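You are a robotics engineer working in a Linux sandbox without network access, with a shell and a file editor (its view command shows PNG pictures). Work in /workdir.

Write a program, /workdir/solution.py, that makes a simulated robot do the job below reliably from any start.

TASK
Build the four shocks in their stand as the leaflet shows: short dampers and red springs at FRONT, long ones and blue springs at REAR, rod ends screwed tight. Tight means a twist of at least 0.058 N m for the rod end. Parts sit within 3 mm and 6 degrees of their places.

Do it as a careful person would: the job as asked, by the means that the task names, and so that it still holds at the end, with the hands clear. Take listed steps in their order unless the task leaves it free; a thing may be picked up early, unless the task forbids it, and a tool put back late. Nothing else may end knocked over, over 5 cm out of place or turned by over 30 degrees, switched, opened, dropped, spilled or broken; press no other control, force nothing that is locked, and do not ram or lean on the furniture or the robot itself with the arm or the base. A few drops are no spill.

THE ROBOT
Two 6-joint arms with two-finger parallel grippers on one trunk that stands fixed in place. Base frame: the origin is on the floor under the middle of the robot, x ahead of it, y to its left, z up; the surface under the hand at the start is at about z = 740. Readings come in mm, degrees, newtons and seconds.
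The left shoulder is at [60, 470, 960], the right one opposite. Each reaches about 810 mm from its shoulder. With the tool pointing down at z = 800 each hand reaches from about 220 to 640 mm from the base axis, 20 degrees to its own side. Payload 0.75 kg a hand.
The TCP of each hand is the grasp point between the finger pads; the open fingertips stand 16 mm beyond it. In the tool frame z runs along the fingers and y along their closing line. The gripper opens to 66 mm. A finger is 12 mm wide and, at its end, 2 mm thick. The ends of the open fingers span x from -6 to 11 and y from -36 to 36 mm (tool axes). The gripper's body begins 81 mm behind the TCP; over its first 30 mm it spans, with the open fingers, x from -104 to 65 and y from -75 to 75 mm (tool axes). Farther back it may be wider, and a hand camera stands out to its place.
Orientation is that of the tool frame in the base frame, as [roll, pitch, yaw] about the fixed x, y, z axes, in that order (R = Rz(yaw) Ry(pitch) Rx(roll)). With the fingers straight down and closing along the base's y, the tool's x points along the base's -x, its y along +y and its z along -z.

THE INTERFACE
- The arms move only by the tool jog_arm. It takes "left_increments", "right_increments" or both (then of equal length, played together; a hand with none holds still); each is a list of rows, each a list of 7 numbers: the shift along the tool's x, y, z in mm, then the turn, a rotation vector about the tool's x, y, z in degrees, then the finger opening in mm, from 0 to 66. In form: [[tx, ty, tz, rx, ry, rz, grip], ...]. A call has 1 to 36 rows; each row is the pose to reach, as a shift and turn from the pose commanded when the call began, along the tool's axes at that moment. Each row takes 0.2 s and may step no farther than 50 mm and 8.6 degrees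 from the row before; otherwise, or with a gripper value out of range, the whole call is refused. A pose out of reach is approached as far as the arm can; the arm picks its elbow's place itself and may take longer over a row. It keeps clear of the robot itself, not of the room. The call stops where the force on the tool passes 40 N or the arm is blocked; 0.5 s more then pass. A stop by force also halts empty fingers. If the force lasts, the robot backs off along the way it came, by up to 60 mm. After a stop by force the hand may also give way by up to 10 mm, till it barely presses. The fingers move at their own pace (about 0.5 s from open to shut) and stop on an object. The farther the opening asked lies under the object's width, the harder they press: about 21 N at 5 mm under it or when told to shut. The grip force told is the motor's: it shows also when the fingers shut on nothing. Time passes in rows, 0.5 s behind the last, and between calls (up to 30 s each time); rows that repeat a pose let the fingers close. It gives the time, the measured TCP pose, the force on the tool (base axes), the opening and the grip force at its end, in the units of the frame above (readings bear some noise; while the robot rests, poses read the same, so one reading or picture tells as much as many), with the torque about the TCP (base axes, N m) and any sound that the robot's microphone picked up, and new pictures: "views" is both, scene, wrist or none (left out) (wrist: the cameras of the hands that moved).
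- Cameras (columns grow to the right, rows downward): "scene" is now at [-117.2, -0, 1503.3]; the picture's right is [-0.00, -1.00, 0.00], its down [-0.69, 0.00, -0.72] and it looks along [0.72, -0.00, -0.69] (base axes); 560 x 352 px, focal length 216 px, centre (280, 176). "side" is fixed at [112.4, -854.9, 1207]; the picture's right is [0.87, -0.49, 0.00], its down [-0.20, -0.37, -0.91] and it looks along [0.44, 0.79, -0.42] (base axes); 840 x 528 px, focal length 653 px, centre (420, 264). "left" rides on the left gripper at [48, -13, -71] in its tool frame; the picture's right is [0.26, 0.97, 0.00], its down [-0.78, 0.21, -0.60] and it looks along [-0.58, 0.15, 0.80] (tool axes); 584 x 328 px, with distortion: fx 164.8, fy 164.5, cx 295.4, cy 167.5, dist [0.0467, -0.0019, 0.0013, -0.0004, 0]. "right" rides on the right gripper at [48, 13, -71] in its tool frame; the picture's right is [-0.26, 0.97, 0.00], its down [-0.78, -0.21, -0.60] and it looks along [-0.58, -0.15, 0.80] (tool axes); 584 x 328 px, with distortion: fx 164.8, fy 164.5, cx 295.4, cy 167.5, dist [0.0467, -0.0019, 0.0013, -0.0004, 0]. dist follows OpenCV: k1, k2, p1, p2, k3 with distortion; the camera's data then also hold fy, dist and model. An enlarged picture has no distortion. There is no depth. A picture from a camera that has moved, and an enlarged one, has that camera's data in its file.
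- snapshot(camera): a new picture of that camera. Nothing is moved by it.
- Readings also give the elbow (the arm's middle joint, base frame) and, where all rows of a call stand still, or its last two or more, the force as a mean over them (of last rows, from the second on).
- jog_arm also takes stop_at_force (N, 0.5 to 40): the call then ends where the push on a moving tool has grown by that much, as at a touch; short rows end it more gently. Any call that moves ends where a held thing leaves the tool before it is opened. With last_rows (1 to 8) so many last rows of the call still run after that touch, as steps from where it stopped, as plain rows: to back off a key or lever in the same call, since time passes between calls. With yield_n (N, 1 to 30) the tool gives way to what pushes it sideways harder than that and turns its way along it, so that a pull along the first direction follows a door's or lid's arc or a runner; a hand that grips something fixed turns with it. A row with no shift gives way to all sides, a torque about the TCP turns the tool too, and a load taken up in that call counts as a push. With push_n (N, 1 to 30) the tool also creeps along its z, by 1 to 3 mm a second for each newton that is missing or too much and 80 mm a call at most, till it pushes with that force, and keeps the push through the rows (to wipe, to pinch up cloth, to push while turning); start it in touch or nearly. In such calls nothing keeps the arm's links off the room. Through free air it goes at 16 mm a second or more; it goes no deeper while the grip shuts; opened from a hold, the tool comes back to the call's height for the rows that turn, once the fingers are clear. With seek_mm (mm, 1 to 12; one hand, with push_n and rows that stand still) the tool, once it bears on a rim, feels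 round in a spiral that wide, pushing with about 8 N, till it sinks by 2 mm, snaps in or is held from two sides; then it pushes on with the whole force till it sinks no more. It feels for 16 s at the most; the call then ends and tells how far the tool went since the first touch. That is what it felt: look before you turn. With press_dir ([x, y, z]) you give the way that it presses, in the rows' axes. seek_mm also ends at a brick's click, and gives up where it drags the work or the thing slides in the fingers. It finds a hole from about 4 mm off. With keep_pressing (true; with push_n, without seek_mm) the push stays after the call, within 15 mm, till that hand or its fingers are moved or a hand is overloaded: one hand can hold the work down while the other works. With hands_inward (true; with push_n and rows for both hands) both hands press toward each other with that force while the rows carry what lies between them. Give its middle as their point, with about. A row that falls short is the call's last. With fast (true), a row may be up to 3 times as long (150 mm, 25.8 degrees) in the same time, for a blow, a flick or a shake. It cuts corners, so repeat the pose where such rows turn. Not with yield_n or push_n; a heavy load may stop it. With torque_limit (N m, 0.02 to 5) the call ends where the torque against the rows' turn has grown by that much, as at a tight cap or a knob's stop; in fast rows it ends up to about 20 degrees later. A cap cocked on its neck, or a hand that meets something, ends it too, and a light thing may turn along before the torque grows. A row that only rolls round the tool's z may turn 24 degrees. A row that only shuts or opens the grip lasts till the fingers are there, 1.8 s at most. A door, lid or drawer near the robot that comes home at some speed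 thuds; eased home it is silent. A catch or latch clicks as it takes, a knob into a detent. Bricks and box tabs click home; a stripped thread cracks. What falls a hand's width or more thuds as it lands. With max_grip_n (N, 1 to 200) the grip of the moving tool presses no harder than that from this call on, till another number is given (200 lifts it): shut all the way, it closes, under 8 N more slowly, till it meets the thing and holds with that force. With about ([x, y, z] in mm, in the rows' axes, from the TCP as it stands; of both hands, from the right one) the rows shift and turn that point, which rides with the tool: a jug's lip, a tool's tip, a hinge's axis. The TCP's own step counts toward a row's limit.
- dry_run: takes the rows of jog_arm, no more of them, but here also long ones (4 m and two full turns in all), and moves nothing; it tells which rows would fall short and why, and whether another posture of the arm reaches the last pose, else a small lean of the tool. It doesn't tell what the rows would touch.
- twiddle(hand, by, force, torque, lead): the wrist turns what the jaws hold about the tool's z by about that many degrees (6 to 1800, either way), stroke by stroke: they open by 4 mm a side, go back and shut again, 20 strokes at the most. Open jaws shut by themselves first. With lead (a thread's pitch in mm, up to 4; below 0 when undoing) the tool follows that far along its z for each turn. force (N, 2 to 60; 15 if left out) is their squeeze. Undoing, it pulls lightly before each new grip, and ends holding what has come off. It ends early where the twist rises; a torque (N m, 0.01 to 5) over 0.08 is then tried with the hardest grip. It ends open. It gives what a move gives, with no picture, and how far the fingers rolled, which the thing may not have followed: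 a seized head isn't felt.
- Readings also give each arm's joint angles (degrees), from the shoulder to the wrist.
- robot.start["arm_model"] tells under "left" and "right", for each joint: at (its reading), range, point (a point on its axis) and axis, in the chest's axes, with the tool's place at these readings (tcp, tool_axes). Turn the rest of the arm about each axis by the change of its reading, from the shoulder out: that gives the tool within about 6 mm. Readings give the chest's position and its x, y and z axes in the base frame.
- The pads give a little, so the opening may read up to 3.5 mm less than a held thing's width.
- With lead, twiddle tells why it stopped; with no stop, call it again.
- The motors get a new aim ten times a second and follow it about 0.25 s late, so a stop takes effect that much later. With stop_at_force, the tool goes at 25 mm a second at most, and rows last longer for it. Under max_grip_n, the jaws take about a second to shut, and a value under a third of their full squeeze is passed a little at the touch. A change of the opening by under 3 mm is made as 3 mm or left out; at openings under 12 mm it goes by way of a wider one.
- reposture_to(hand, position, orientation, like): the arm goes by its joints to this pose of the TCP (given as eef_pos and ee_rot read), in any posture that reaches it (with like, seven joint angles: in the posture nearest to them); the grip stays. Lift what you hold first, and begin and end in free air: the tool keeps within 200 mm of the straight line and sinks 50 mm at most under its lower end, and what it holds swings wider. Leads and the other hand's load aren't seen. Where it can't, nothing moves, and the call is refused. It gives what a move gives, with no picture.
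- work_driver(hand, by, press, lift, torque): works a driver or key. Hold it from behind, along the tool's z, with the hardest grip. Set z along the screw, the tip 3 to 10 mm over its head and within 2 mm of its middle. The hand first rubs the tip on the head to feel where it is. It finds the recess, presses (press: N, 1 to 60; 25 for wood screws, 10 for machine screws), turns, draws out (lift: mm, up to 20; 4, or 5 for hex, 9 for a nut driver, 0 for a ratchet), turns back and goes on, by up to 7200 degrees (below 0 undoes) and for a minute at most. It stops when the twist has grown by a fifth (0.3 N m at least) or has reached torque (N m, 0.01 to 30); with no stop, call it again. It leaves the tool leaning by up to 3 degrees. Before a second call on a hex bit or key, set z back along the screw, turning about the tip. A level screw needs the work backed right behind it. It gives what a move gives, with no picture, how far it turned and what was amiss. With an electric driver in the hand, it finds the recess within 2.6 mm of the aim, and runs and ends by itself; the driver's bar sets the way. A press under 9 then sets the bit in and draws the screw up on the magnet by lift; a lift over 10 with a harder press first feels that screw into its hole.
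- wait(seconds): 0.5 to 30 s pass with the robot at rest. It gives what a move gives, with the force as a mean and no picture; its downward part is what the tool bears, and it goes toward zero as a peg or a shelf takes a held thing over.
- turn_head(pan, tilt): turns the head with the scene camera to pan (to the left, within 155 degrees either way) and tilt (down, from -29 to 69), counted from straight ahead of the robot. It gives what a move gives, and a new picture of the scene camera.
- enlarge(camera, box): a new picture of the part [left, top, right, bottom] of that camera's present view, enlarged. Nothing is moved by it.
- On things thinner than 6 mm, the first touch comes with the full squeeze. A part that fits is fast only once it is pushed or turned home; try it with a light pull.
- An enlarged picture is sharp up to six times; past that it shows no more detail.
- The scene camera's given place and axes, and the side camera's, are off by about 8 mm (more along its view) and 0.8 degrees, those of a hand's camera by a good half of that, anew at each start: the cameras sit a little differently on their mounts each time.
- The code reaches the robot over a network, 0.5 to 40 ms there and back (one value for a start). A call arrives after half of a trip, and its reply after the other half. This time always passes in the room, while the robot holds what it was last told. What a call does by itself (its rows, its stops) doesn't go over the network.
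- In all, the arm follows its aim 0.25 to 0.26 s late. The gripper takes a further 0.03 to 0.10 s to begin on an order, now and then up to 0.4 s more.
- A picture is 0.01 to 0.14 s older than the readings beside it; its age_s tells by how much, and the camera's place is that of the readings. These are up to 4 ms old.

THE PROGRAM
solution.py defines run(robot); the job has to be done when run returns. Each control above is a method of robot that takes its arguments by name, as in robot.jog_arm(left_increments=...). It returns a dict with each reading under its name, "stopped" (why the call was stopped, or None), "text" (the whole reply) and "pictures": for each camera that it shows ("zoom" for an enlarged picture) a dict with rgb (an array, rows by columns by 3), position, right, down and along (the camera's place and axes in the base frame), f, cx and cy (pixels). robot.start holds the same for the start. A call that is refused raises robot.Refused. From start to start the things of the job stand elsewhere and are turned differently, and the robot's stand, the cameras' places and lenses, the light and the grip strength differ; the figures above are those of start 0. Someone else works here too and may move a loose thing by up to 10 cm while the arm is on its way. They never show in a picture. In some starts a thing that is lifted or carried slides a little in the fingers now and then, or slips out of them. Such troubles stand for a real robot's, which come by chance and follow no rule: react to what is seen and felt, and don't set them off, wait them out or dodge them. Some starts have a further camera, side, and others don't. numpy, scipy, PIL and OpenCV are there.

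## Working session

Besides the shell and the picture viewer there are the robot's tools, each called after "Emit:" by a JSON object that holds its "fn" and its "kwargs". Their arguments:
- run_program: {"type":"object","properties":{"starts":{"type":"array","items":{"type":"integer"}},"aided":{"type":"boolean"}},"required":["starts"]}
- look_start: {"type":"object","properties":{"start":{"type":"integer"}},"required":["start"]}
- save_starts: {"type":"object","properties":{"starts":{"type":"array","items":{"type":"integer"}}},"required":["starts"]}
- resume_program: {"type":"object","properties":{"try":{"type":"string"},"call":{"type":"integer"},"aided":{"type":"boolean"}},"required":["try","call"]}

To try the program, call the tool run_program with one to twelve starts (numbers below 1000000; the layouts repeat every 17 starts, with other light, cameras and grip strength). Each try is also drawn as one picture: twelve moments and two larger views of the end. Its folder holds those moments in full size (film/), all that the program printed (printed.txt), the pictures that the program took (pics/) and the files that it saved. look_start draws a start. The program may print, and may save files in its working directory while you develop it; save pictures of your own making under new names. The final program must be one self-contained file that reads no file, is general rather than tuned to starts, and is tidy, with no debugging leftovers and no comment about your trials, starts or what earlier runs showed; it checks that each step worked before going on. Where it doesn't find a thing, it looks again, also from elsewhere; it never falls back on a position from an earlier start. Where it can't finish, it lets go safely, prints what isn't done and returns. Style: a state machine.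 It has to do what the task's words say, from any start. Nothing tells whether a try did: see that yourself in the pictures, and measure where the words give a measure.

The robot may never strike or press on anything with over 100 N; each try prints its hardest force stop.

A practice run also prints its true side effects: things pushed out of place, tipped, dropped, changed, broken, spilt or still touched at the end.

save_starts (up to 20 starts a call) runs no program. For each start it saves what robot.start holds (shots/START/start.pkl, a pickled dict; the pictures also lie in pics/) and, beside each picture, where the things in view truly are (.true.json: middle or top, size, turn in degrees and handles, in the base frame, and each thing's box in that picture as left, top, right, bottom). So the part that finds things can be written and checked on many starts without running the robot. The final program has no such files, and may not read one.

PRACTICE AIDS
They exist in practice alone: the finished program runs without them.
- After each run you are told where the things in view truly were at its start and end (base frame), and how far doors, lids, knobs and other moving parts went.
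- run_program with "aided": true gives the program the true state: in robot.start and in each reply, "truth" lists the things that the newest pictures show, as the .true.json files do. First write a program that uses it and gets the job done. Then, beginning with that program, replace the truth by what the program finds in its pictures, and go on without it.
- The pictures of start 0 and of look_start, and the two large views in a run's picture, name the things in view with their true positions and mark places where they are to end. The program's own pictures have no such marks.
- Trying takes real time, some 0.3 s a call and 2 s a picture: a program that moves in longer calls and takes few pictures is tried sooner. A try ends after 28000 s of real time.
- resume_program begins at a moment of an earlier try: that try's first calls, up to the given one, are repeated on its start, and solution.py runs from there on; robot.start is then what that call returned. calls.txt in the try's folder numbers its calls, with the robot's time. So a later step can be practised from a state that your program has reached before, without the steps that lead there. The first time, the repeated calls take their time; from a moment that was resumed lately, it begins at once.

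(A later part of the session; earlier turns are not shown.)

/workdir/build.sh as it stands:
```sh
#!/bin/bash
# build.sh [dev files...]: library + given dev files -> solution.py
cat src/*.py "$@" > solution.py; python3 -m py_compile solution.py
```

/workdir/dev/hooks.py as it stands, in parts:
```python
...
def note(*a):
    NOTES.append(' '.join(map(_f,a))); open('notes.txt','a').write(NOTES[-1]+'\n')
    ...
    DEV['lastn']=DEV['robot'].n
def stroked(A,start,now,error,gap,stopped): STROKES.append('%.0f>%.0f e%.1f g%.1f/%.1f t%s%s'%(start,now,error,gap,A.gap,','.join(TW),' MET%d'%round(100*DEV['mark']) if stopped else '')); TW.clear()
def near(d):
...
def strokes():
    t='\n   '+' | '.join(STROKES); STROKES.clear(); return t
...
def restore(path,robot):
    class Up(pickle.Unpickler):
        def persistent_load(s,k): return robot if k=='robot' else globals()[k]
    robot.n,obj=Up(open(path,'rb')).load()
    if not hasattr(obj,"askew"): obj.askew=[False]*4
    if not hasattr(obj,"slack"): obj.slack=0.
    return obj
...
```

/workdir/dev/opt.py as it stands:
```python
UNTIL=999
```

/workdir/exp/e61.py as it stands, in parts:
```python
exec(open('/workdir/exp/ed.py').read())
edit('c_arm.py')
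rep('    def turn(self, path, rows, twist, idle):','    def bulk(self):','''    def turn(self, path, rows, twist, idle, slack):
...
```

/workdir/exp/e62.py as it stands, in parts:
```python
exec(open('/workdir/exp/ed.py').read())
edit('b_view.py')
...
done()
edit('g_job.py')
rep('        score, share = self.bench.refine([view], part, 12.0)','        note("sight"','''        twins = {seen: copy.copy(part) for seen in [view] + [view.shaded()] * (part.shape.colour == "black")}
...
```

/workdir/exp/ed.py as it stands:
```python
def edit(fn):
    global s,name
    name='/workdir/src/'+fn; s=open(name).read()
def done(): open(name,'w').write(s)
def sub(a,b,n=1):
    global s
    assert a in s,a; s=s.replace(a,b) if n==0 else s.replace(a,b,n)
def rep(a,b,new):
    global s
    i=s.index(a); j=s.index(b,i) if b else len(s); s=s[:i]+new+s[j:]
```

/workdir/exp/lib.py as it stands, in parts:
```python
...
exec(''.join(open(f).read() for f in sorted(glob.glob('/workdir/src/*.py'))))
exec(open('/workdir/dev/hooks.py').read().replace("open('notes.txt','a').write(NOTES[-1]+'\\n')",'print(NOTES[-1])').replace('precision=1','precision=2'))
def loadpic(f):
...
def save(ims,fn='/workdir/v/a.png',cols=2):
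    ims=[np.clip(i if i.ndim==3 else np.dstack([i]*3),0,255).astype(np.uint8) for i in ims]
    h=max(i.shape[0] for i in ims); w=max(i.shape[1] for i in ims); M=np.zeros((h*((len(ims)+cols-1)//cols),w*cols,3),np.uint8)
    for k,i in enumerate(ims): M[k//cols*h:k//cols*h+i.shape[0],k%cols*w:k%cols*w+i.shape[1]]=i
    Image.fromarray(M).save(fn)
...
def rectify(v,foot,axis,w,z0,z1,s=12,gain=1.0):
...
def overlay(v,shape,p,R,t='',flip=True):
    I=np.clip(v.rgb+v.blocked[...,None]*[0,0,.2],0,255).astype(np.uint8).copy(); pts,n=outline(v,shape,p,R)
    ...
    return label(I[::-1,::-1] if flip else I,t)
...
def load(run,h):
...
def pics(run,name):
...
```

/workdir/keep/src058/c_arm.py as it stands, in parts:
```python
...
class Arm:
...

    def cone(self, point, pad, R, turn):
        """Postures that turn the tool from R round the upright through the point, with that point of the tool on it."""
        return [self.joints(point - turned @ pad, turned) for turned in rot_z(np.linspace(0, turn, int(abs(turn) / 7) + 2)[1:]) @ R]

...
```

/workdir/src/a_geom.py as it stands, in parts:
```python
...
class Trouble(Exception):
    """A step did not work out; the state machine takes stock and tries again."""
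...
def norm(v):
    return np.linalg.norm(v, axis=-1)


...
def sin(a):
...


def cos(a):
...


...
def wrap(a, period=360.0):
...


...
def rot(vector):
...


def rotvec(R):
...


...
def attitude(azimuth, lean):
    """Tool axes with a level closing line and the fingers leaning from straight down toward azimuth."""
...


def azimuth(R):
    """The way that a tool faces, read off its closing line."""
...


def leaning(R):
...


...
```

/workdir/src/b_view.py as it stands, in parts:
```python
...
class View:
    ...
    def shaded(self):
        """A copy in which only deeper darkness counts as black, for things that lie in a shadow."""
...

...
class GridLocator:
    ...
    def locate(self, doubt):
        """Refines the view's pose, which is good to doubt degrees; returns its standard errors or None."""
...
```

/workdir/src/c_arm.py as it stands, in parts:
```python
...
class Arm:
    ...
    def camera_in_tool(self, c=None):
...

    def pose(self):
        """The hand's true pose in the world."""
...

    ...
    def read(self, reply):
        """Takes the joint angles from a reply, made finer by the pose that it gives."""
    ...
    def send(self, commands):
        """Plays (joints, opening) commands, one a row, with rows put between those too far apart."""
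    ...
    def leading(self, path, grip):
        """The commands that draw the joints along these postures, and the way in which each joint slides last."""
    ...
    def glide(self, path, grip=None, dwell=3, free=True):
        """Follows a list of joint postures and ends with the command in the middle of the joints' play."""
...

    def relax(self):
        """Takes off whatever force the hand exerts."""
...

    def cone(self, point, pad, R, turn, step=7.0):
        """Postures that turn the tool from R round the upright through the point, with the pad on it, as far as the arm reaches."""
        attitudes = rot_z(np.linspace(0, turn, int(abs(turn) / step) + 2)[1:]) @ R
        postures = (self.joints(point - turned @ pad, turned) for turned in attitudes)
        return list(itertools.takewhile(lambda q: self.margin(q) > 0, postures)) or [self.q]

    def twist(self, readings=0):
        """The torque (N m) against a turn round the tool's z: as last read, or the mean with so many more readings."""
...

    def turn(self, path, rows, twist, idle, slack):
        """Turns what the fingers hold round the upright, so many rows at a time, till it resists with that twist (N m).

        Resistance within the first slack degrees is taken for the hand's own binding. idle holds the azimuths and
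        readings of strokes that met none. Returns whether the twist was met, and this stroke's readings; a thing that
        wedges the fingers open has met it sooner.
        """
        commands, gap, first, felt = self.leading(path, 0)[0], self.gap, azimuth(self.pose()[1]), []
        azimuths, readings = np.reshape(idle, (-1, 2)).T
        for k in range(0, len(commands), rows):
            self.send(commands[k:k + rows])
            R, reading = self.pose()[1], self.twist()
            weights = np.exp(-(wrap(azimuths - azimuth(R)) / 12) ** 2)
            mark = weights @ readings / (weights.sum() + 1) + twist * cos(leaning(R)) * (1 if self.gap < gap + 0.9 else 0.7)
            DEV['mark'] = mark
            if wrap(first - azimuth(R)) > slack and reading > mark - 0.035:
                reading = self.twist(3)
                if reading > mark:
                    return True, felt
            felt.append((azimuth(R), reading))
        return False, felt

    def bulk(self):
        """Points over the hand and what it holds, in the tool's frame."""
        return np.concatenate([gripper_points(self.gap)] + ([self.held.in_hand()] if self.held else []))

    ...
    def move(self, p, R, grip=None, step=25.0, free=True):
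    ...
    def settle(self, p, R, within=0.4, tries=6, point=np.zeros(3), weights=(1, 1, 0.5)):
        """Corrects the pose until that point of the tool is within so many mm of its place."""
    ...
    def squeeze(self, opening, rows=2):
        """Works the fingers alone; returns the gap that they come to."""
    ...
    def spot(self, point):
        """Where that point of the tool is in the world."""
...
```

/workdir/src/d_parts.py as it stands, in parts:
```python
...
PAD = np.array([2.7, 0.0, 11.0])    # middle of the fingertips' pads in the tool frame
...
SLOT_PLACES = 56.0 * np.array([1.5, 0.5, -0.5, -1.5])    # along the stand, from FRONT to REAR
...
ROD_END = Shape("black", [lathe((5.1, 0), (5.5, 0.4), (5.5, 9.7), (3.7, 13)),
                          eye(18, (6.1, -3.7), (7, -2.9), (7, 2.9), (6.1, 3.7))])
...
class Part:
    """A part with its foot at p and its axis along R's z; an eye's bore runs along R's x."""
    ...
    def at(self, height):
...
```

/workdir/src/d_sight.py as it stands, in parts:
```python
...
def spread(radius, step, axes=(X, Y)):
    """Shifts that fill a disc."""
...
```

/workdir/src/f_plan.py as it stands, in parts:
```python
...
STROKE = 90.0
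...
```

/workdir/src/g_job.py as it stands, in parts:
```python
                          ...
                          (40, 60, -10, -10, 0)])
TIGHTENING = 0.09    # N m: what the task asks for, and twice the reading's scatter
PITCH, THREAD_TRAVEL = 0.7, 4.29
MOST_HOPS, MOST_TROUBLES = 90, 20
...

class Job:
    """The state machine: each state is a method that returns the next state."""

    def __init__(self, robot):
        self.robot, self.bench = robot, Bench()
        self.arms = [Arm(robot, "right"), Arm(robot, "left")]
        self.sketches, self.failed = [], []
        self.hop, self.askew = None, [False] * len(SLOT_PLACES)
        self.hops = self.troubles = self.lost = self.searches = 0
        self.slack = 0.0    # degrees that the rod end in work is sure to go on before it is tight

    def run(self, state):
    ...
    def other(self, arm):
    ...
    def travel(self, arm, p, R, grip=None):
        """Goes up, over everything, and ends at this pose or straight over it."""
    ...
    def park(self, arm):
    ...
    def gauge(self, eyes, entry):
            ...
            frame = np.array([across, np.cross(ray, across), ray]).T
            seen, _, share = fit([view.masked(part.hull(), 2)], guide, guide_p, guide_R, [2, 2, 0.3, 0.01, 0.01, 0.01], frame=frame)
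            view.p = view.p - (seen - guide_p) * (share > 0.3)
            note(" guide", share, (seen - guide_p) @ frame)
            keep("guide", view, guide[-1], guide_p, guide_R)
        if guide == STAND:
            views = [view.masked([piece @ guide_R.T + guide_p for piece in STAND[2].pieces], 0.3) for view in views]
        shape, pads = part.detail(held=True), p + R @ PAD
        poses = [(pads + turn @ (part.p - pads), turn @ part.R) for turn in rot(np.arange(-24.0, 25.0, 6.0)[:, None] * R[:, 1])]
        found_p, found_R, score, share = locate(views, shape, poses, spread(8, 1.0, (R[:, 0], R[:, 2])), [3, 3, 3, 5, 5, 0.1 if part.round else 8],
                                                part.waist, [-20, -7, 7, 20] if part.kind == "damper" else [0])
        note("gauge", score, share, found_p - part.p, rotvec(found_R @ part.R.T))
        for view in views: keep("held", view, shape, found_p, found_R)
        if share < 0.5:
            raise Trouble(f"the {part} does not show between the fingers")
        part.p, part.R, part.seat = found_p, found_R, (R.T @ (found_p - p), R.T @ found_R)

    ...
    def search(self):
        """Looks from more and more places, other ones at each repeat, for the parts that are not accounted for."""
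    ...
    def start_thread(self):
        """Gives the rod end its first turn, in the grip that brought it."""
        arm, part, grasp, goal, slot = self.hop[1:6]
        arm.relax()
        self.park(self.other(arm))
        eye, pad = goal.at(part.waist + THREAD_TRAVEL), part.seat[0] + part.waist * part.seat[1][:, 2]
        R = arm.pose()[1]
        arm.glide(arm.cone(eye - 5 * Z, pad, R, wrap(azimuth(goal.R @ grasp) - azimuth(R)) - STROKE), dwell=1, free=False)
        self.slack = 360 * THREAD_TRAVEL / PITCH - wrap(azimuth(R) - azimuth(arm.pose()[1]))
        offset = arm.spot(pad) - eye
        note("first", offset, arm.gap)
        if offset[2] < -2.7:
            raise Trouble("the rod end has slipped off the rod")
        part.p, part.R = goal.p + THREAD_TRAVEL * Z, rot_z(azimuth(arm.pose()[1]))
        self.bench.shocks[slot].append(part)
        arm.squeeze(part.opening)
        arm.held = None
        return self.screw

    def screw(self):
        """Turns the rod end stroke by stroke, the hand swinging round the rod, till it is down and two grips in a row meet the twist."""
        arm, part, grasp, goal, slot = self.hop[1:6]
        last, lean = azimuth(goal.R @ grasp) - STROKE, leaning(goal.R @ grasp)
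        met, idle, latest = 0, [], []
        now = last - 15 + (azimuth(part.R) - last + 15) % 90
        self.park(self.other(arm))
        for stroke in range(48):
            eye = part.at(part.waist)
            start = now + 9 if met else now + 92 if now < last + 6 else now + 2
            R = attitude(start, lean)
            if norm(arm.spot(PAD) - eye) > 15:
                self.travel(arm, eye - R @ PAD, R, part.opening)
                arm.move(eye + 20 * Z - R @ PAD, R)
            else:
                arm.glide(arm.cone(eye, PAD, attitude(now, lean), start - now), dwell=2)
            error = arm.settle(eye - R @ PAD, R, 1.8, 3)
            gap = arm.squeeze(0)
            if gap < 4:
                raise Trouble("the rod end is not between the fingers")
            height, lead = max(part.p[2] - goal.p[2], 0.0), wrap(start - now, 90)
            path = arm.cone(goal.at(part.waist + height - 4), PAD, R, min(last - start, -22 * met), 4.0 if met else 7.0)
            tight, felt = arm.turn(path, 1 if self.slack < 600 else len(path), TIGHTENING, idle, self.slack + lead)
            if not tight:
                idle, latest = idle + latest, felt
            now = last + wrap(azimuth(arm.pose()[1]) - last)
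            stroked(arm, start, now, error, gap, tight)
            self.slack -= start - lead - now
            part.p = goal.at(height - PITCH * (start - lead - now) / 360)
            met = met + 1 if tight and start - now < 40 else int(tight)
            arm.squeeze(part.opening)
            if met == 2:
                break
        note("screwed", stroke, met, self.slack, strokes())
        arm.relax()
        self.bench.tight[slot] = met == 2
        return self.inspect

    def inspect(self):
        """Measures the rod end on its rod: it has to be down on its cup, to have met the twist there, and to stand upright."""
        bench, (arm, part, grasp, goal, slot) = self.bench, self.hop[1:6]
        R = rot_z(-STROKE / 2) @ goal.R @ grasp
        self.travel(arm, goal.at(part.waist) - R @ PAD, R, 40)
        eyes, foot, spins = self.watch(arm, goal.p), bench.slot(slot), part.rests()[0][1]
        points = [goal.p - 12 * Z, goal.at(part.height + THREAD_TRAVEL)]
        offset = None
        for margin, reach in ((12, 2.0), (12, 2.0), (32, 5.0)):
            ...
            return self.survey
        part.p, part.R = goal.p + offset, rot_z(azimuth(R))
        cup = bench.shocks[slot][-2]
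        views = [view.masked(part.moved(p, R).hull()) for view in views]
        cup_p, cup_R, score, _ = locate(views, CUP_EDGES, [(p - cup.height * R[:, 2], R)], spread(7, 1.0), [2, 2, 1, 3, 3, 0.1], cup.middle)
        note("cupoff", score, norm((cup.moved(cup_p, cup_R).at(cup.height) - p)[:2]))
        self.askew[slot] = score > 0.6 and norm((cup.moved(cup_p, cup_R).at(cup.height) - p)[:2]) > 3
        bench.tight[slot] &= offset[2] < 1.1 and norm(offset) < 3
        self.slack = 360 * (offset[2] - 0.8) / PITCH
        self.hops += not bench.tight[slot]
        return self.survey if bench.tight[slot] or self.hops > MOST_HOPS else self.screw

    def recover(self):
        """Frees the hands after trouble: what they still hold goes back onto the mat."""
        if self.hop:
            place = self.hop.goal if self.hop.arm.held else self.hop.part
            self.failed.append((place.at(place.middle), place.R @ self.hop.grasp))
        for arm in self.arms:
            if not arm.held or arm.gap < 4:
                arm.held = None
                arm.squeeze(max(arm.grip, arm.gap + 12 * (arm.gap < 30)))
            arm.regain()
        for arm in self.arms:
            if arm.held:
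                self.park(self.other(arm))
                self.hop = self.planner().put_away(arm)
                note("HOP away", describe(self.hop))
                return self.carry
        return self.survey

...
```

View /workdir/v/a.png

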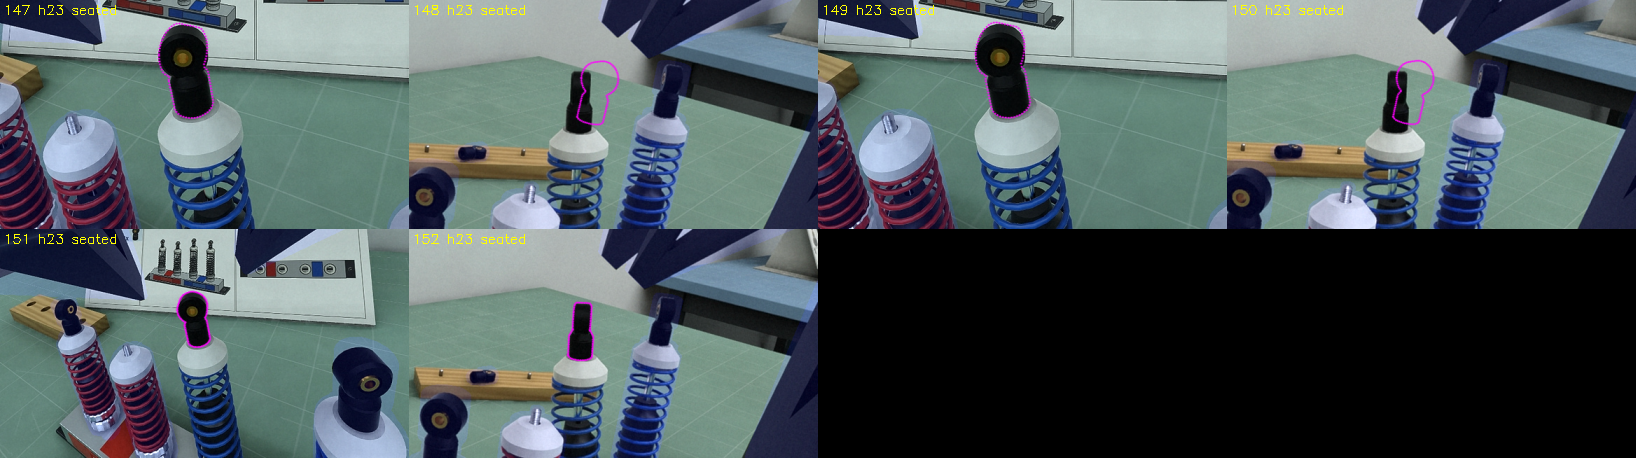

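```bash
cd /workdir; cat > exp/c4.py <<'E'
import re,sys,glob,numpy as np
rows=[]
for path in sorted(sum((glob.glob('/workdir/runs/%s_start*/notes.txt'%r) for r in sys.argv[1:]),[])):
    run=path.split('/')[3]; L=open(path).read().split('\n')
    for i,l in enumerate(L):
        if not l.startswith('screwed'): continue
        k=max(j for j in range(i) if L[j].startswith('HOP')); hop=L[k]
        if 'turn' in hop or any(x.startswith('screwed') for x in L[k:i]): continue
        first,lean=map(int,re.search(r'>(-?\d+)/(\d+)#',hop).groups()); total=90; prev=first-90; S=[]
        t=re.sub(r'\[([^\]]*)\]',lambda m:'%.1f'%np.mean(list(map(int,m.group(1).split('/')))),L[i+1].strip())
        met=False
        for s in t.split(' | '):
            w=s.split(); a,b=map(int,w[0].split('>')); t0=total+90*round((a-prev)/90)+prev-a; total=t0+a-b; prev=b
            r=np.array(list(map(float,w[3][1:].split(',')))); az=np.linspace(a,b,len(r)+1)[1:]
            if len(r)>5 and not met: S.append(np.c_[t0+a-az,az,r][1:])
            met='MET' in s
        if total<2170 or not S: continue
        D=np.concatenate(S); B=np.exp(-((D[:,1:2]-np.linspace(first-90,first,5))/20)**2); best=None
        for seat in range(1950,2350,5):
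            A=np.c_[B,np.ones(len(D))]; y=D[:,2]-np.maximum(D[:,0]-seat,0)*0.125*np.cos(np.radians(lean)); e=y-A@np.linalg.lstsq(A,y,rcond=1e-3)[0]; c=np.sqrt(e**2+4).sum()
            if best is None or c<best[0]: best=c,seat
        dep=[x.split()[1] for x in L[k:i] if x.startswith('depth')]
        rows.append((best[1],'%d %s#%s%s %d/%d d%s end%d'%(best[1],run[-2:],hop.split('#')[1][0],hop.split()[3][0],first,lean,','.join(dep),total-best[1])))
print(' | '.join(r for _,r in sorted(rows)))
E
python3 exp/c4.py 060 061
```

```text
2040 87#1L -23/30 d1.9 end167 | 2110 87#2L 0/35 d2.1 end109 | 2110 89#2L 0/35 d2.2 end102 | 2115 89#0L 8/25 d2.6 end120 | 2120 91#1L -7/35 d1.9 end104 | 2125 77#3R 90/35 d1.9 end82 | 2125 89#1L 0/25 d2.5 end98 | 2125 92#1L 8/25 d2.0 end87 | 2125 92#3R 90/30 d2.1 end109 | 2125 93#0L 8/25 d1.6 end95 | 2125 93#3R 90/35 d2.0 end101 | 2125 96#2R 90/25 d1.5 end98 | 2130 71#3R 83/30 d2.0 end81 | 2130 84#0L 8/25 d2.7 end83 | 2130 87#3R 90/35 d1.8 end89 | 2130 90#1L 8/20 d1.7 end104 | 2130 91#3R 83/25 d1.9 end83 | 2130 92#0L 8/25 d1.8 end100 | 2130 92#2L 0/35 d2.4 end93 | 2130 93#2L 0/35 d2.1 end114 | 2135 68#2R 83/25 d1.7 end64 | 2135 68#3R 83/20 d1.6 end71 | 2135 80#3R 90/25 d1.6 end77 | 2135 83#0L 0/30 d2.0 end69 | 2135 87#0L 8/25 d2.1 end100 | 2135 96#3R 83/15 d1.7 end84 | 2140 69#3R 90/30 d1.4 end51 | 2140 70#3R 90/35 d1.2 end43 | 2140 77#0L 8/20 d2.2 end68 | 2140 80#0L 0/25 d1.6 end74 | 2140 83#3R 83/20 d1.2 end66 | 2140 84#1L 8/35 d3.1,3.4,-10.6,-10.8,-11.7,1.7 end92 | 2140 84#3R 83/20 d1.9 end85 | 2140 90#2L 0/25 d1.9 end75 | 2140 95#0L 8/20 d2.0 end95 | 2140 95#2L 0/35 d3.4,1.7 end109 | 2145 69#0L 0/25 d1.9 end93 | 2145 69#1L 0/25 d2.4 end50 | 2145 70#1L 8/25 d1.9 end76 | 2145 77#1L 0/25 d2.2 end55 | 2145 84#2R 90/25 d1.8 end89 | 2145 89#3R 90/30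 d2.1 end88 | 2145 95#3R 83/35 d1.8 end87 | 2145 96#0L 0/35 d2.4 end71 | 2145 96#1R 90/25 d1.5 end78 | 2150 70#0L 8/25 d2.0 end66 | 2150 80#1L 0/35 d1.4 end22 | 2150 83#1R 90/25 d1.6 end84 | 2150 83#2R 83/25 d1.5 end62 | 2150 91#0L 0/25 d2.4 end82 | 2150 93#1L 0/25 d2.1 end76 | 2185 90#3R 90/40 d1.5 end70 | 2235 95#1L 8/25 d1.5 end90
```

```bash
cd /workdir; cat > exp/k3.py <<'E'
exec(open('/workdir/exp/lib.py').read())
ims=[]
for run,h in (('061_start96',21),('061_start96',24),('061_start96',16)):
    for v,p,R in pics(run,'h%d_seated'%h)[-2:]:
        ims.append(rectify(v,p,Z,17,-32,14,11,.8))
save(ims,cols=4)
E
python3 exp/k3.py; grep -n "tilt" shots/0/pics/000_scene.true.json | head -2
```

```text
1:{"time_s": 0.0, "things": [{"name": "short damper", "centre": [596.0, 191.0, 801.0], "size": [26.0, 26.0, 108.0], "yaw": -100.0, "tilt": 0, "foot_top_z": [747.0, 855.0], "box": [235, 168, 239, 185]}, {"name": "red spring", "centre": [484.0, 225.0, 769.0], "size": [25.0, 25.0, 58.0], "yaw": -122.0, "tilt": 0, "foot_top_z": [740.0, 798.0], "box": [223, 194, 231, 206]}, {"name": "spring cup", "centre": [481.0, -481.0, 747.0], "size": [25.0, 25.0, 14.0], "yaw": -16.0, "tilt": 0, "foot_top_z": [740.0, 754.0]}, {"name": "short damper", "centre": [597.0, 287.0, 801.0], "size": [26.0, 26.0, 108.0], "yaw": -93.0, "tilt": 0, "foot_top_z": [747.0, 855.0], "box": [214, 168, 220, 185]}, {"name": "red spring", "centre": [359.0, 242.0, 769.0], "size": [25.0, 25.0, 58.0], "yaw": -51.0, "tilt": 0, "foot_top_z": [740.0, 798.0], "box": [213, 218, 221, 231]}, {"name": "spring cup", "centre": [553.0, -74.0, 747.0], "size": [25.0, 25.0, 14.0], "yaw": 103.0, "tilt": 0, "foot_top_z": [740.0, 754.0]}, {"name": "long damper", "centre": [596.0, 239.0, 809.0], "size": [26.0, 26.0, 124.0], "yaw": -86.0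, "tilt": 0, "foot_top_z": [747.0, 871.0], "box": [225, 176, 230, 185]}, {"name": "blue spring", "centre": [400.0, 164.0, 777.0], "size": [25.0, 25.0, 74.0], "yaw": 67.0, "tilt": 0, "foot_top_z": [740.0, 814.0], "box": [234, 207, 242, 222]}, {"name": "spring cup", "centre": [305.0, -265.0, 747.0], "size": [25.0, 25.0, 14.0], "yaw": -77.0, "tilt": 0, "foot_top_z": [740.0, 754.0], "box": [342, 236, 349, 242]}, {"name": "long damper", "centre": [595.0, 143.0, 809.0], "size": [26.0, 26.0, 124.0], "yaw": -79.0, "tilt": 0, "foot_top_z": [747.0, 871.0], "box": [245, 168, 250, 185]}, {"name": "blue spring", "centre": [509.0, 155.0, 777.0], "size": [25.0, 25.0, 74.0], "yaw": 105.0, "tilt": 0, "foot_top_z": [740.0, 814.0], "box": [239, 187, 247, 202]}, {"name": "spring cup", "centre": [447.0, -57.0, 747.0], "size": [25.0, 25.0, 14.0], "yaw": -5.0, "tilt": 0, "foot_top_z": [740.0, 754.0]}, {"name": "rod end", "centre": [545.0, -289.0, 766.0], "size": [14.0, 11.0, 25.0], "yaw": -97.0, "tilt": 0, "foot_top_z": [754.0, 779.0]}, {"name": "rod end", "centre": [549.0, -331.0, 766.0], "size": [14.0, 11.0, 25.0], "yaw": -87.0, "tilt": 0, "foot_top_z": [754.0, 779.0]}, {"name": "rod end", "centre": [553.0, -372.0, 766.0], "size": [14.0, 11.0, 25.0], "yaw": -77.0, "tilt": 0, "foot_top_z": [754.0, 779.0]}, {"name": "rod end", "centre": [579.0, -476.0, 745.0], "size": [14.0, 11.0, 25.0], "yaw": -148.0, "tilt": 95, "foot_top_z": [738.0, 752.0]}]}
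```

View /workdir/v/a.png

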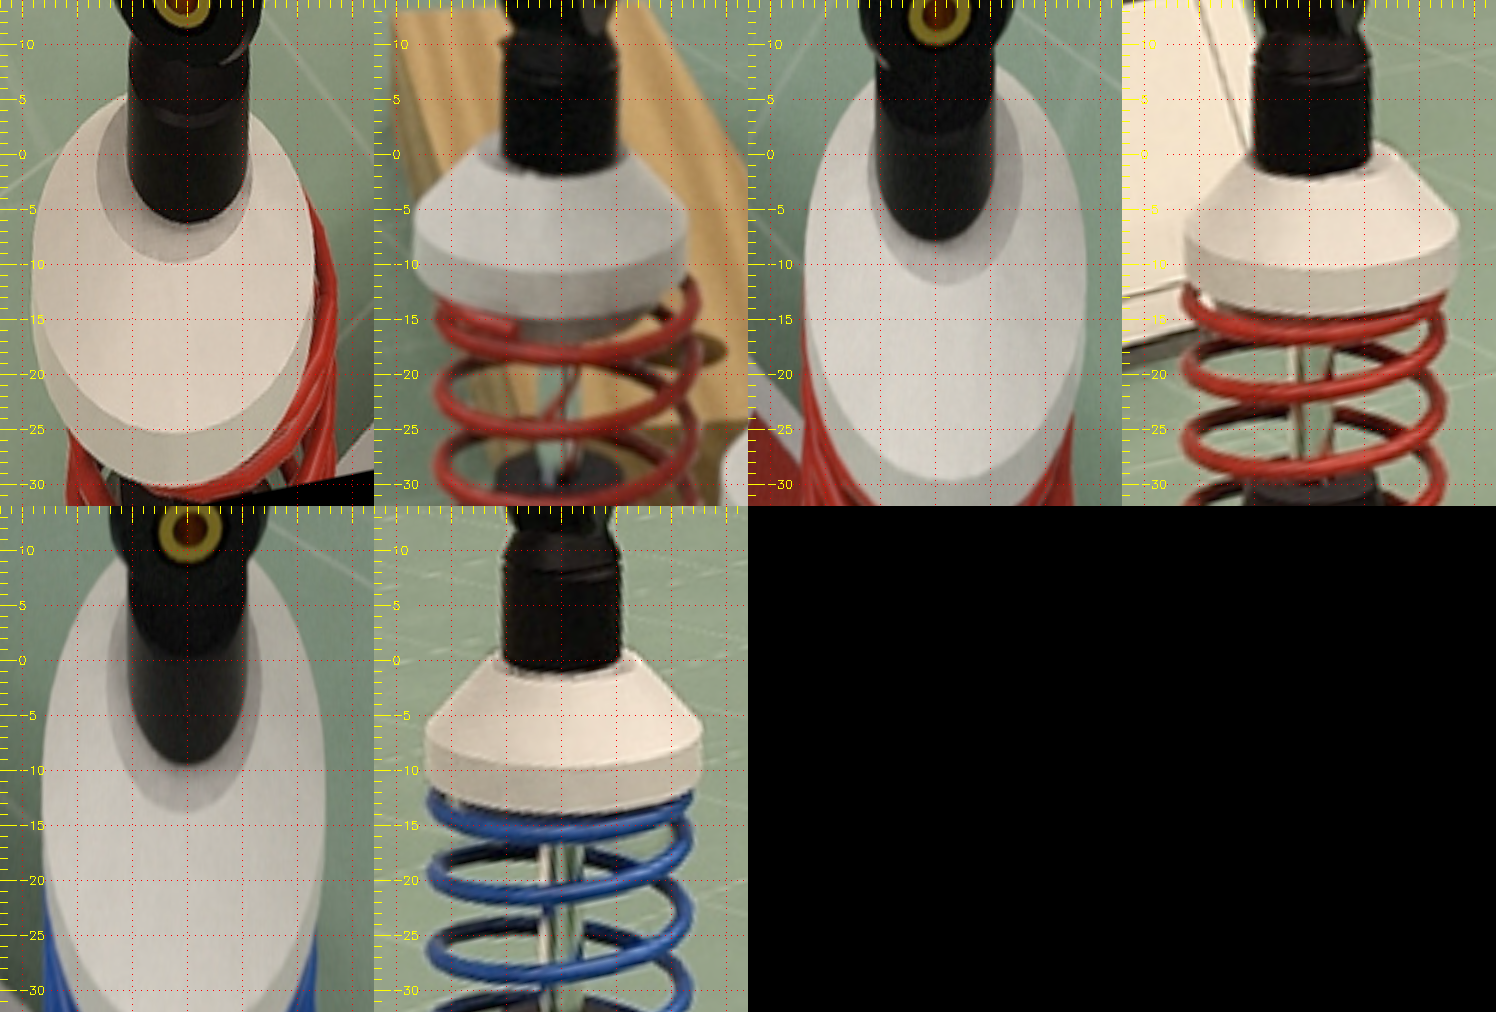

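```bash
cd /workdir; cat > exp/k4.py <<'E'
exec(open('/workdir/exp/lib.py').read())
j=load('061_start96',18); A=j.arms[0]; V=pics('061_start96','h18_held'); ims=[]
for k in (0,4):
    views=[V[k][0],V[k+1][0]]; s,ax=A.camera_in_tool(); R=views[0].R@ax.T; p=views[0].p-R@s
    part=Part('rod end'); grasp=attitude(0,0); pads=p+R@PAD; part.R=R@grasp.T; part.p=pads-part.waist*part.R[:,2]
    print('found',rotvec(V[k][2]@part.R.T)@R,(V[k][1]+18.5*V[k][2][:,2]-pads)@R)
    for f in (1,0):
      for span in (24,48):
        vs=views if f else [v.shaded() for v in views]
        poses=[(pads+t@(part.p-pads),t@part.R) for t in rot(np.arange(-span,span+1,6.0)[:,None]*R[:,1])]
        q,S,score,share=locate(vs,ROD_END,poses,spread(8,1.0,(R[:,0],R[:,2])),[3,3,3,5,5,8],18.5)
        print(f,span,'%.2f %.2f'%(score,share),rotvec(S@part.R.T)@R,(q+18.5*S[:,2]-pads)@R)
        if k==0 and span==24: ims+=[overlay(v,ROD_END,q,S) for v in vs]
    if k==0: ims+=[(255*(v.rgb/255)**.5)[::-1,::-1] for v in views]
save(ims,cols=2)
E
python3 exp/k4.py
```

```text
found [  18.44    2.64 -177.71] [ 1.25  1.16 -2.66]
1 24 0.97 1.00 [13.79 -0.41 -2.19] [ 0.55 -0.19 -0.39]
1 48 0.97 1.00 [13.79 -0.41 -2.19] [ 0.55 -0.19 -0.39]
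0 24 0.82 0.70 [ 6.59 -3.8   5.12] [ 0.88 -0.61 -1.17]
0 48 0.82 0.70 [ 6.59 -3.8   5.12] [ 0.88 -0.61 -1.17]
found [-23.5    2.51 175.39] [ 2.62  2.68 -5.19]
1 24 1.00 0.89 [13.7  -0.15 -3.44] [ 0.7  -0.11 -0.69]
1 48 1.00 0.89 [13.7  -0.15 -3.44] [ 0.7  -0.11 -0.69]
0 24 0.67 0.68 [  0.7 -11.6  -1.5] [ 2.32  1.75 -4.22]
0 48 0.67 0.68 [  0.7 -11.6  -1.5] [ 2.32  1.75 -4.22]
```

View /workdir/v/a.png

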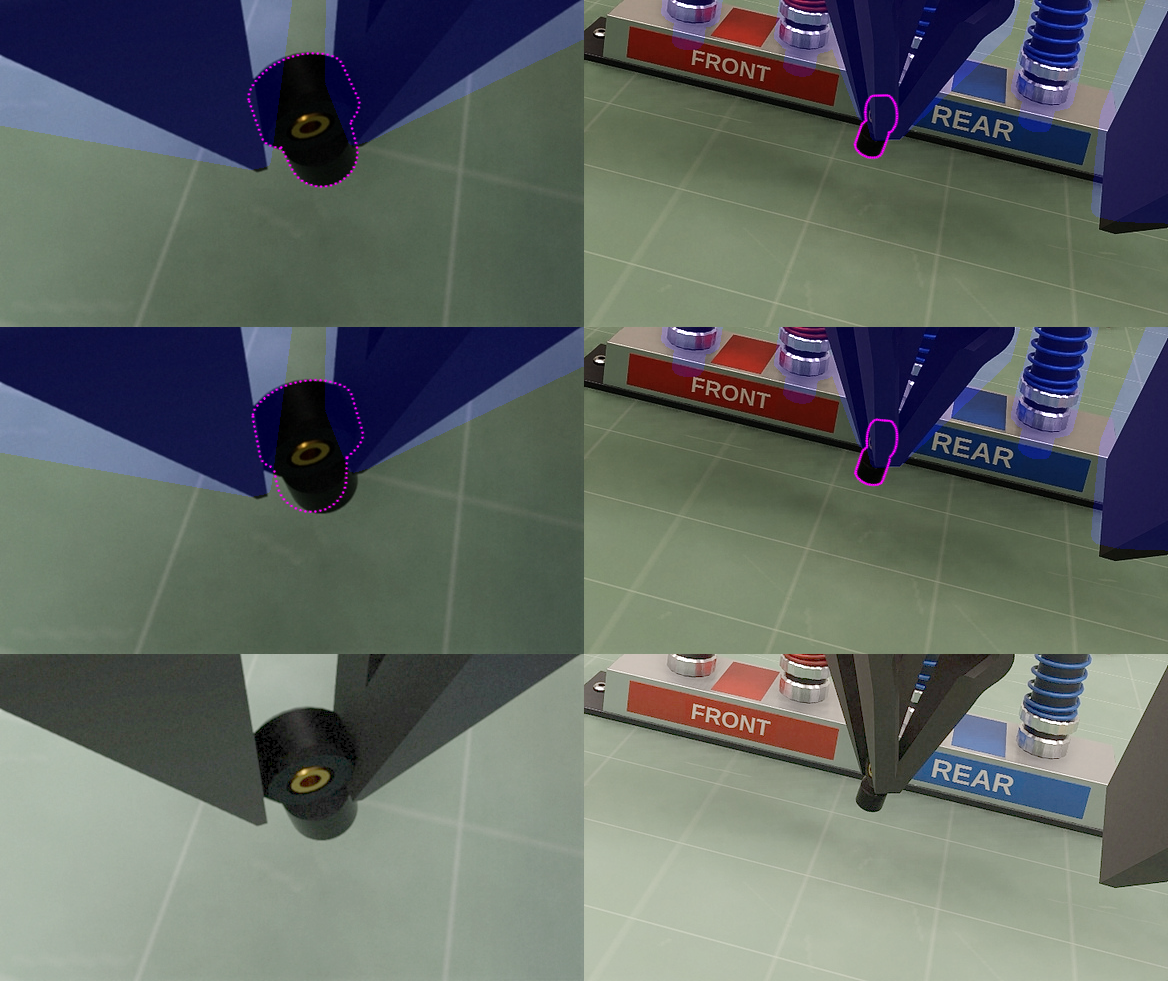

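```bash
cd /workdir; grep -h -A2 '^wedged' runs/061_*/notes.txt | cut -c1-30 | tr '\n' ';'; cat > exp/e63.py <<'E'
exec(open('/workdir/exp/ed.py').read())
edit('c_arm.py')
rep('    def turn(self, path, rows, twist, idle, slack):','    def bulk(self):','''    def turn(self, path, rows):
        """Turns what the fingers hold along the path, so many rows at a time; yields the hand's azimuth after each piece."""
        commands = self.leading(path, 0)[0]
        for k in range(0, len(commands), rows):
            self.send(commands[k:k + rows])
            yield azimuth(self.pose()[1])

''')
sub('def cone(self, point, pad, R, turn, step=7.0):','def cone(self, point, pad, R, turn):')
sub('int(abs(turn) / step) + 2','int(abs(turn) / 7) + 2')
done()
edit('g_job.py')
sub('''TIGHTENING = 0.09    # N m: what the task asks for, and twice the reading's scatter
''','''TIGHT, TWIST_SCATTER = 0.058, 0.015    # N m
''')
sub('''class Job:''','''class Thread:
    """A rod end's way down its rod: the turn that is sure to be left (slack, in degrees) and the twist that it meets.

    The wrist's friction and binding show as twist too, so strokes well before the end give the readings' zero, and a twist
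    counts only where it lasts.
    """

    def __init__(self, slack=0.0):
        self.slack, self.idle, self.twists = slack, [], []

    def feel(self, arm, turned):
        self.slack -= turned
        R, by_rim = arm.pose()[1], arm.gap > 10.5
        if self.slack > 130:
            self.idle.append((azimuth(R), by_rim, arm.twist()))
            return
        azimuths, grips, readings = np.reshape(self.idle, (-1, 3)).T
        weights = np.exp(-(wrap(azimuths - azimuth(R)) / 12) ** 2) * np.where(grips == by_rim, 1, 0.1)
        self.twists.append((arm.twist(3) - weights @ readings / (weights.sum() + 0.5)) / cos(leaning(R)))

    def tight(self, arm):
        """Whether the twist has been met; a grip by the rim gives way before it can pass that by much."""
        if self.slack > 0:
            return len(self.twists) > 4 and np.median(self.twists[-5:]) > TIGHT + 6 * TWIST_SCATTER
        recent = self.twists[-10:]
        held = max((np.median(recent[k:k + 3]) for k in range(len(recent) - 2)), default=0.0)
        return held > TIGHT + TWIST_SCATTER * (1 if arm.gap > 10.5 and self.slack < -35 else 2)


class Job:''')
sub('''        self.slack = 0.0    # degrees that the rod end in work is sure to go on before it is tight
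''','''        self.threads = [Thread() for _ in SLOT_PLACES]
''')
sub('''        poses = [(pads + turn @ (part.p - pads), turn @ part.R) for turn in rot(np.arange(-24.0, 25.0, 6.0)[:, None] * R[:, 1])]
''','''        turns = [rot(R @ [sideways, pivoted, 0]) for pivoted in range(-24, 25, 6) for sideways in ([-12, 0, 12] if part.kind == "rod end" else [0])]
        poses = [(pads + turn @ (part.p - pads), turn @ part.R) for turn in turns]
''')
sub('self.slack = 360 * THREAD_TRAVEL / PITCH - wrap(azimuth(R) - azimuth(arm.pose()[1]))','self.threads[slot] = Thread(360 * THREAD_TRAVEL / PITCH - wrap(azimuth(R) - azimuth(arm.pose()[1])))')
rep('    def screw(self):','    def inspect(self):','''    def screw(self):
        """Turns the rod end stroke by stroke, the hand swinging round the rod, till it is tight."""
        arm, part, grasp, goal, slot = self.hop[1:6]
        thread, last, lean = self.threads[slot], azimuth(goal.R @ grasp) - STROKE, leaning(goal.R @ grasp)
        now = last - 15 + (azimuth(part.R) - last + 15) % 90
        self.park(self.other(arm))
        for stroke in range(48):
            eye, start = part.at(part.waist), now + 92 if now < last + 6 else now + 2
            R = attitude(start, lean)
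            if norm(arm.spot(PAD) - eye) > 15:
                self.travel(arm, eye - R @ PAD, R, part.opening)
                arm.move(eye + 20 * Z - R @ PAD, R)
            else:
                arm.glide(arm.cone(eye, PAD, attitude(now, lean), start - now), dwell=2)
            error = arm.settle(eye - R @ PAD, R, 1.8, 3)
            if arm.squeeze(0) < 4:
                raise Trouble("the rod end is not between the fingers")
            gap = arm.gap
            now, height = start - 2, max(part.p[2] - goal.p[2], 0.0)
            path = arm.cone(goal.at(part.waist + height - 4), PAD, R, last - start)
            for facing in arm.turn(path, 1 if thread.slack < 800 else len(path)):
                thread.feel(arm, wrap(now - facing))
                now -= wrap(now - facing)
                if thread.tight(arm):
                    break
            self.bench.tight[slot] = thread.tight(arm)
            stroked(arm, start, now, error, gap, self.bench.tight[slot])
            part.p = goal.at(height - PITCH * (start - 2 - now) / 360)
            arm.squeeze(part.opening)
            if self.bench.tight[slot]:
                break
        note("screwed", stroke, thread.slack, " ".join("%d" % round(100 * t) for t in thread.twists), strokes())
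        arm.relax()
        return self.inspect

''')
sub('''        self.slack = 360 * (offset[2] - 0.8) / PITCH
''','''        self.threads[slot] = Thread(np.clip(self.threads[slot].slack - STROKE, *360 * (offset[2] + np.array([-1.3, 0])) / PITCH))
''')
done()
s=open('/workdir/dev/hooks.py').read()
s=s.replace("' MET%d'%round(100*DEV['mark']) if stopped else ''","' MET' if stopped else ''").replace('if not hasattr(obj,"slack"): obj.slack=0.','if not hasattr(obj,"threads"): obj.threads=[Thread() for _ in range(4)]')
open('/workdir/dev/hooks.py','w').write(s)
E
python3 exp/e63.py; grep -n "\.cone(" src/*.py | cut -c1-160
```

```text
wedged 13.8;wedged 13.8;grip 13.5;carried 13.2;--;wedged 14.0;grip 12.9;carried 12.9;--;wedged 13.8;wedged 14.0;grip 12.7;carried 12.7;--;wedged 13.8;grip 12.5;carried 12.5;src/g_job.py:417:        arm.glide(arm.cone(eye - 5 * Z, pad, R, wrap(azimuth(goal.R @ grasp) - azimuth(R)) - STROKE), dwell=1, free=False)
src/g_job.py:442:                arm.glide(arm.cone(eye, PAD, attitude(now, lean), start - now), dwell=2)
src/g_job.py:448:            path = arm.cone(goal.at(part.waist + height - 4), PAD, R, last - start)
```

```bash
cd /workdir; cat > exp/e64.py <<'E'
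exec(open('/workdir/exp/ed.py').read())
edit('g_job.py')
sub('def __init__(self, slack=0.0):','def __init__(self, slack=360 * THREAD_TRAVEL / PITCH):')
sub('self.threads[slot] = Thread(360 * THREAD_TRAVEL / PITCH - wrap(azimuth(R) - azimuth(arm.pose()[1])))','self.threads[slot] = Thread(Thread().slack - wrap(azimuth(R) - azimuth(arm.pose()[1])))')
rep('        self.threads[slot] = Thread(np.clip(','    def recover','''        self.threads[slot] = Thread(min(self.threads[slot].slack - STROKE, 360 * (offset[2] + 0.3) / PITCH))
        self.troubles += 2 * (not bench.tight[slot])
        return self.survey if bench.tight[slot] or self.troubles > MOST_TROUBLES else self.screw

''')
done()
s=open('/workdir/dev/hooks.py').read()
open('/workdir/dev/hooks.py','w').write(s)
E
python3 exp/e64.py; ./build.sh dev/hooks.py dev/opt.py; python3 - <<'E'
exec(open('/workdir/exp/lib.py').read())
class A:
    gap=12.5
    def pose(s): return 0,attitude(s.az,25)
    def twist(s,n=0): return max(s.t-2140,0)*.00125*cos(25)+np.random.randn()*.02/(n+1)**.5+.03*sin(s.az*2)
a=A(); out=[]
for rep in range(30):
    T=Thread(Thread().slack-90); a.t=90; k=1
    while not T.tight(a):
        a.gap=12.5 if k%2==0 else 7; k+=1; a.az=0
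        for step in ([90/14]*14 if T.slack<800 else [90]):
            a.az-=step; a.t+=step; T.feel(a,step)
            if T.tight(a): break
    out.append(round(a.t))
print(sorted(out))
E
```

```text
[2211, 2211, 2211, 2211, 2211, 2211, 2211, 2211, 2211, 2211, 2218, 2218, 2218, 2218, 2218, 2218, 2218, 2218, 2218, 2218, 2218, 2218, 2224, 2224, 2224, 2224, 2224, 2231, 2231, 2231]
```

```bash
cd /workdir; ls; wc -l src/*.py dev/hooks.py solution.py; cat dev/opt.py; cat build.sh
```

```text
__pycache__
build.sh
dev
exp
keep
mont.py
nt.sh
pics
runs
sh.py
shots
solution.py
src
start0
tq.sh
v
   100 src/a_geom.py
   259 src/b_view.py
   463 src/c_arm.py
   253 src/d_parts.py
   151 src/d_sight.py
   214 src/e_bench.py
   322 src/f_plan.py
   530 src/g_job.py
    76 dev/hooks.py
  2369 solution.py
  4737 total
UNTIL=999
#!/bin/bash
# build.sh [dev files...]: library + given dev files -> solution.py
cat src/*.py "$@" > solution.py; python3 -m py_compile solution.py
```

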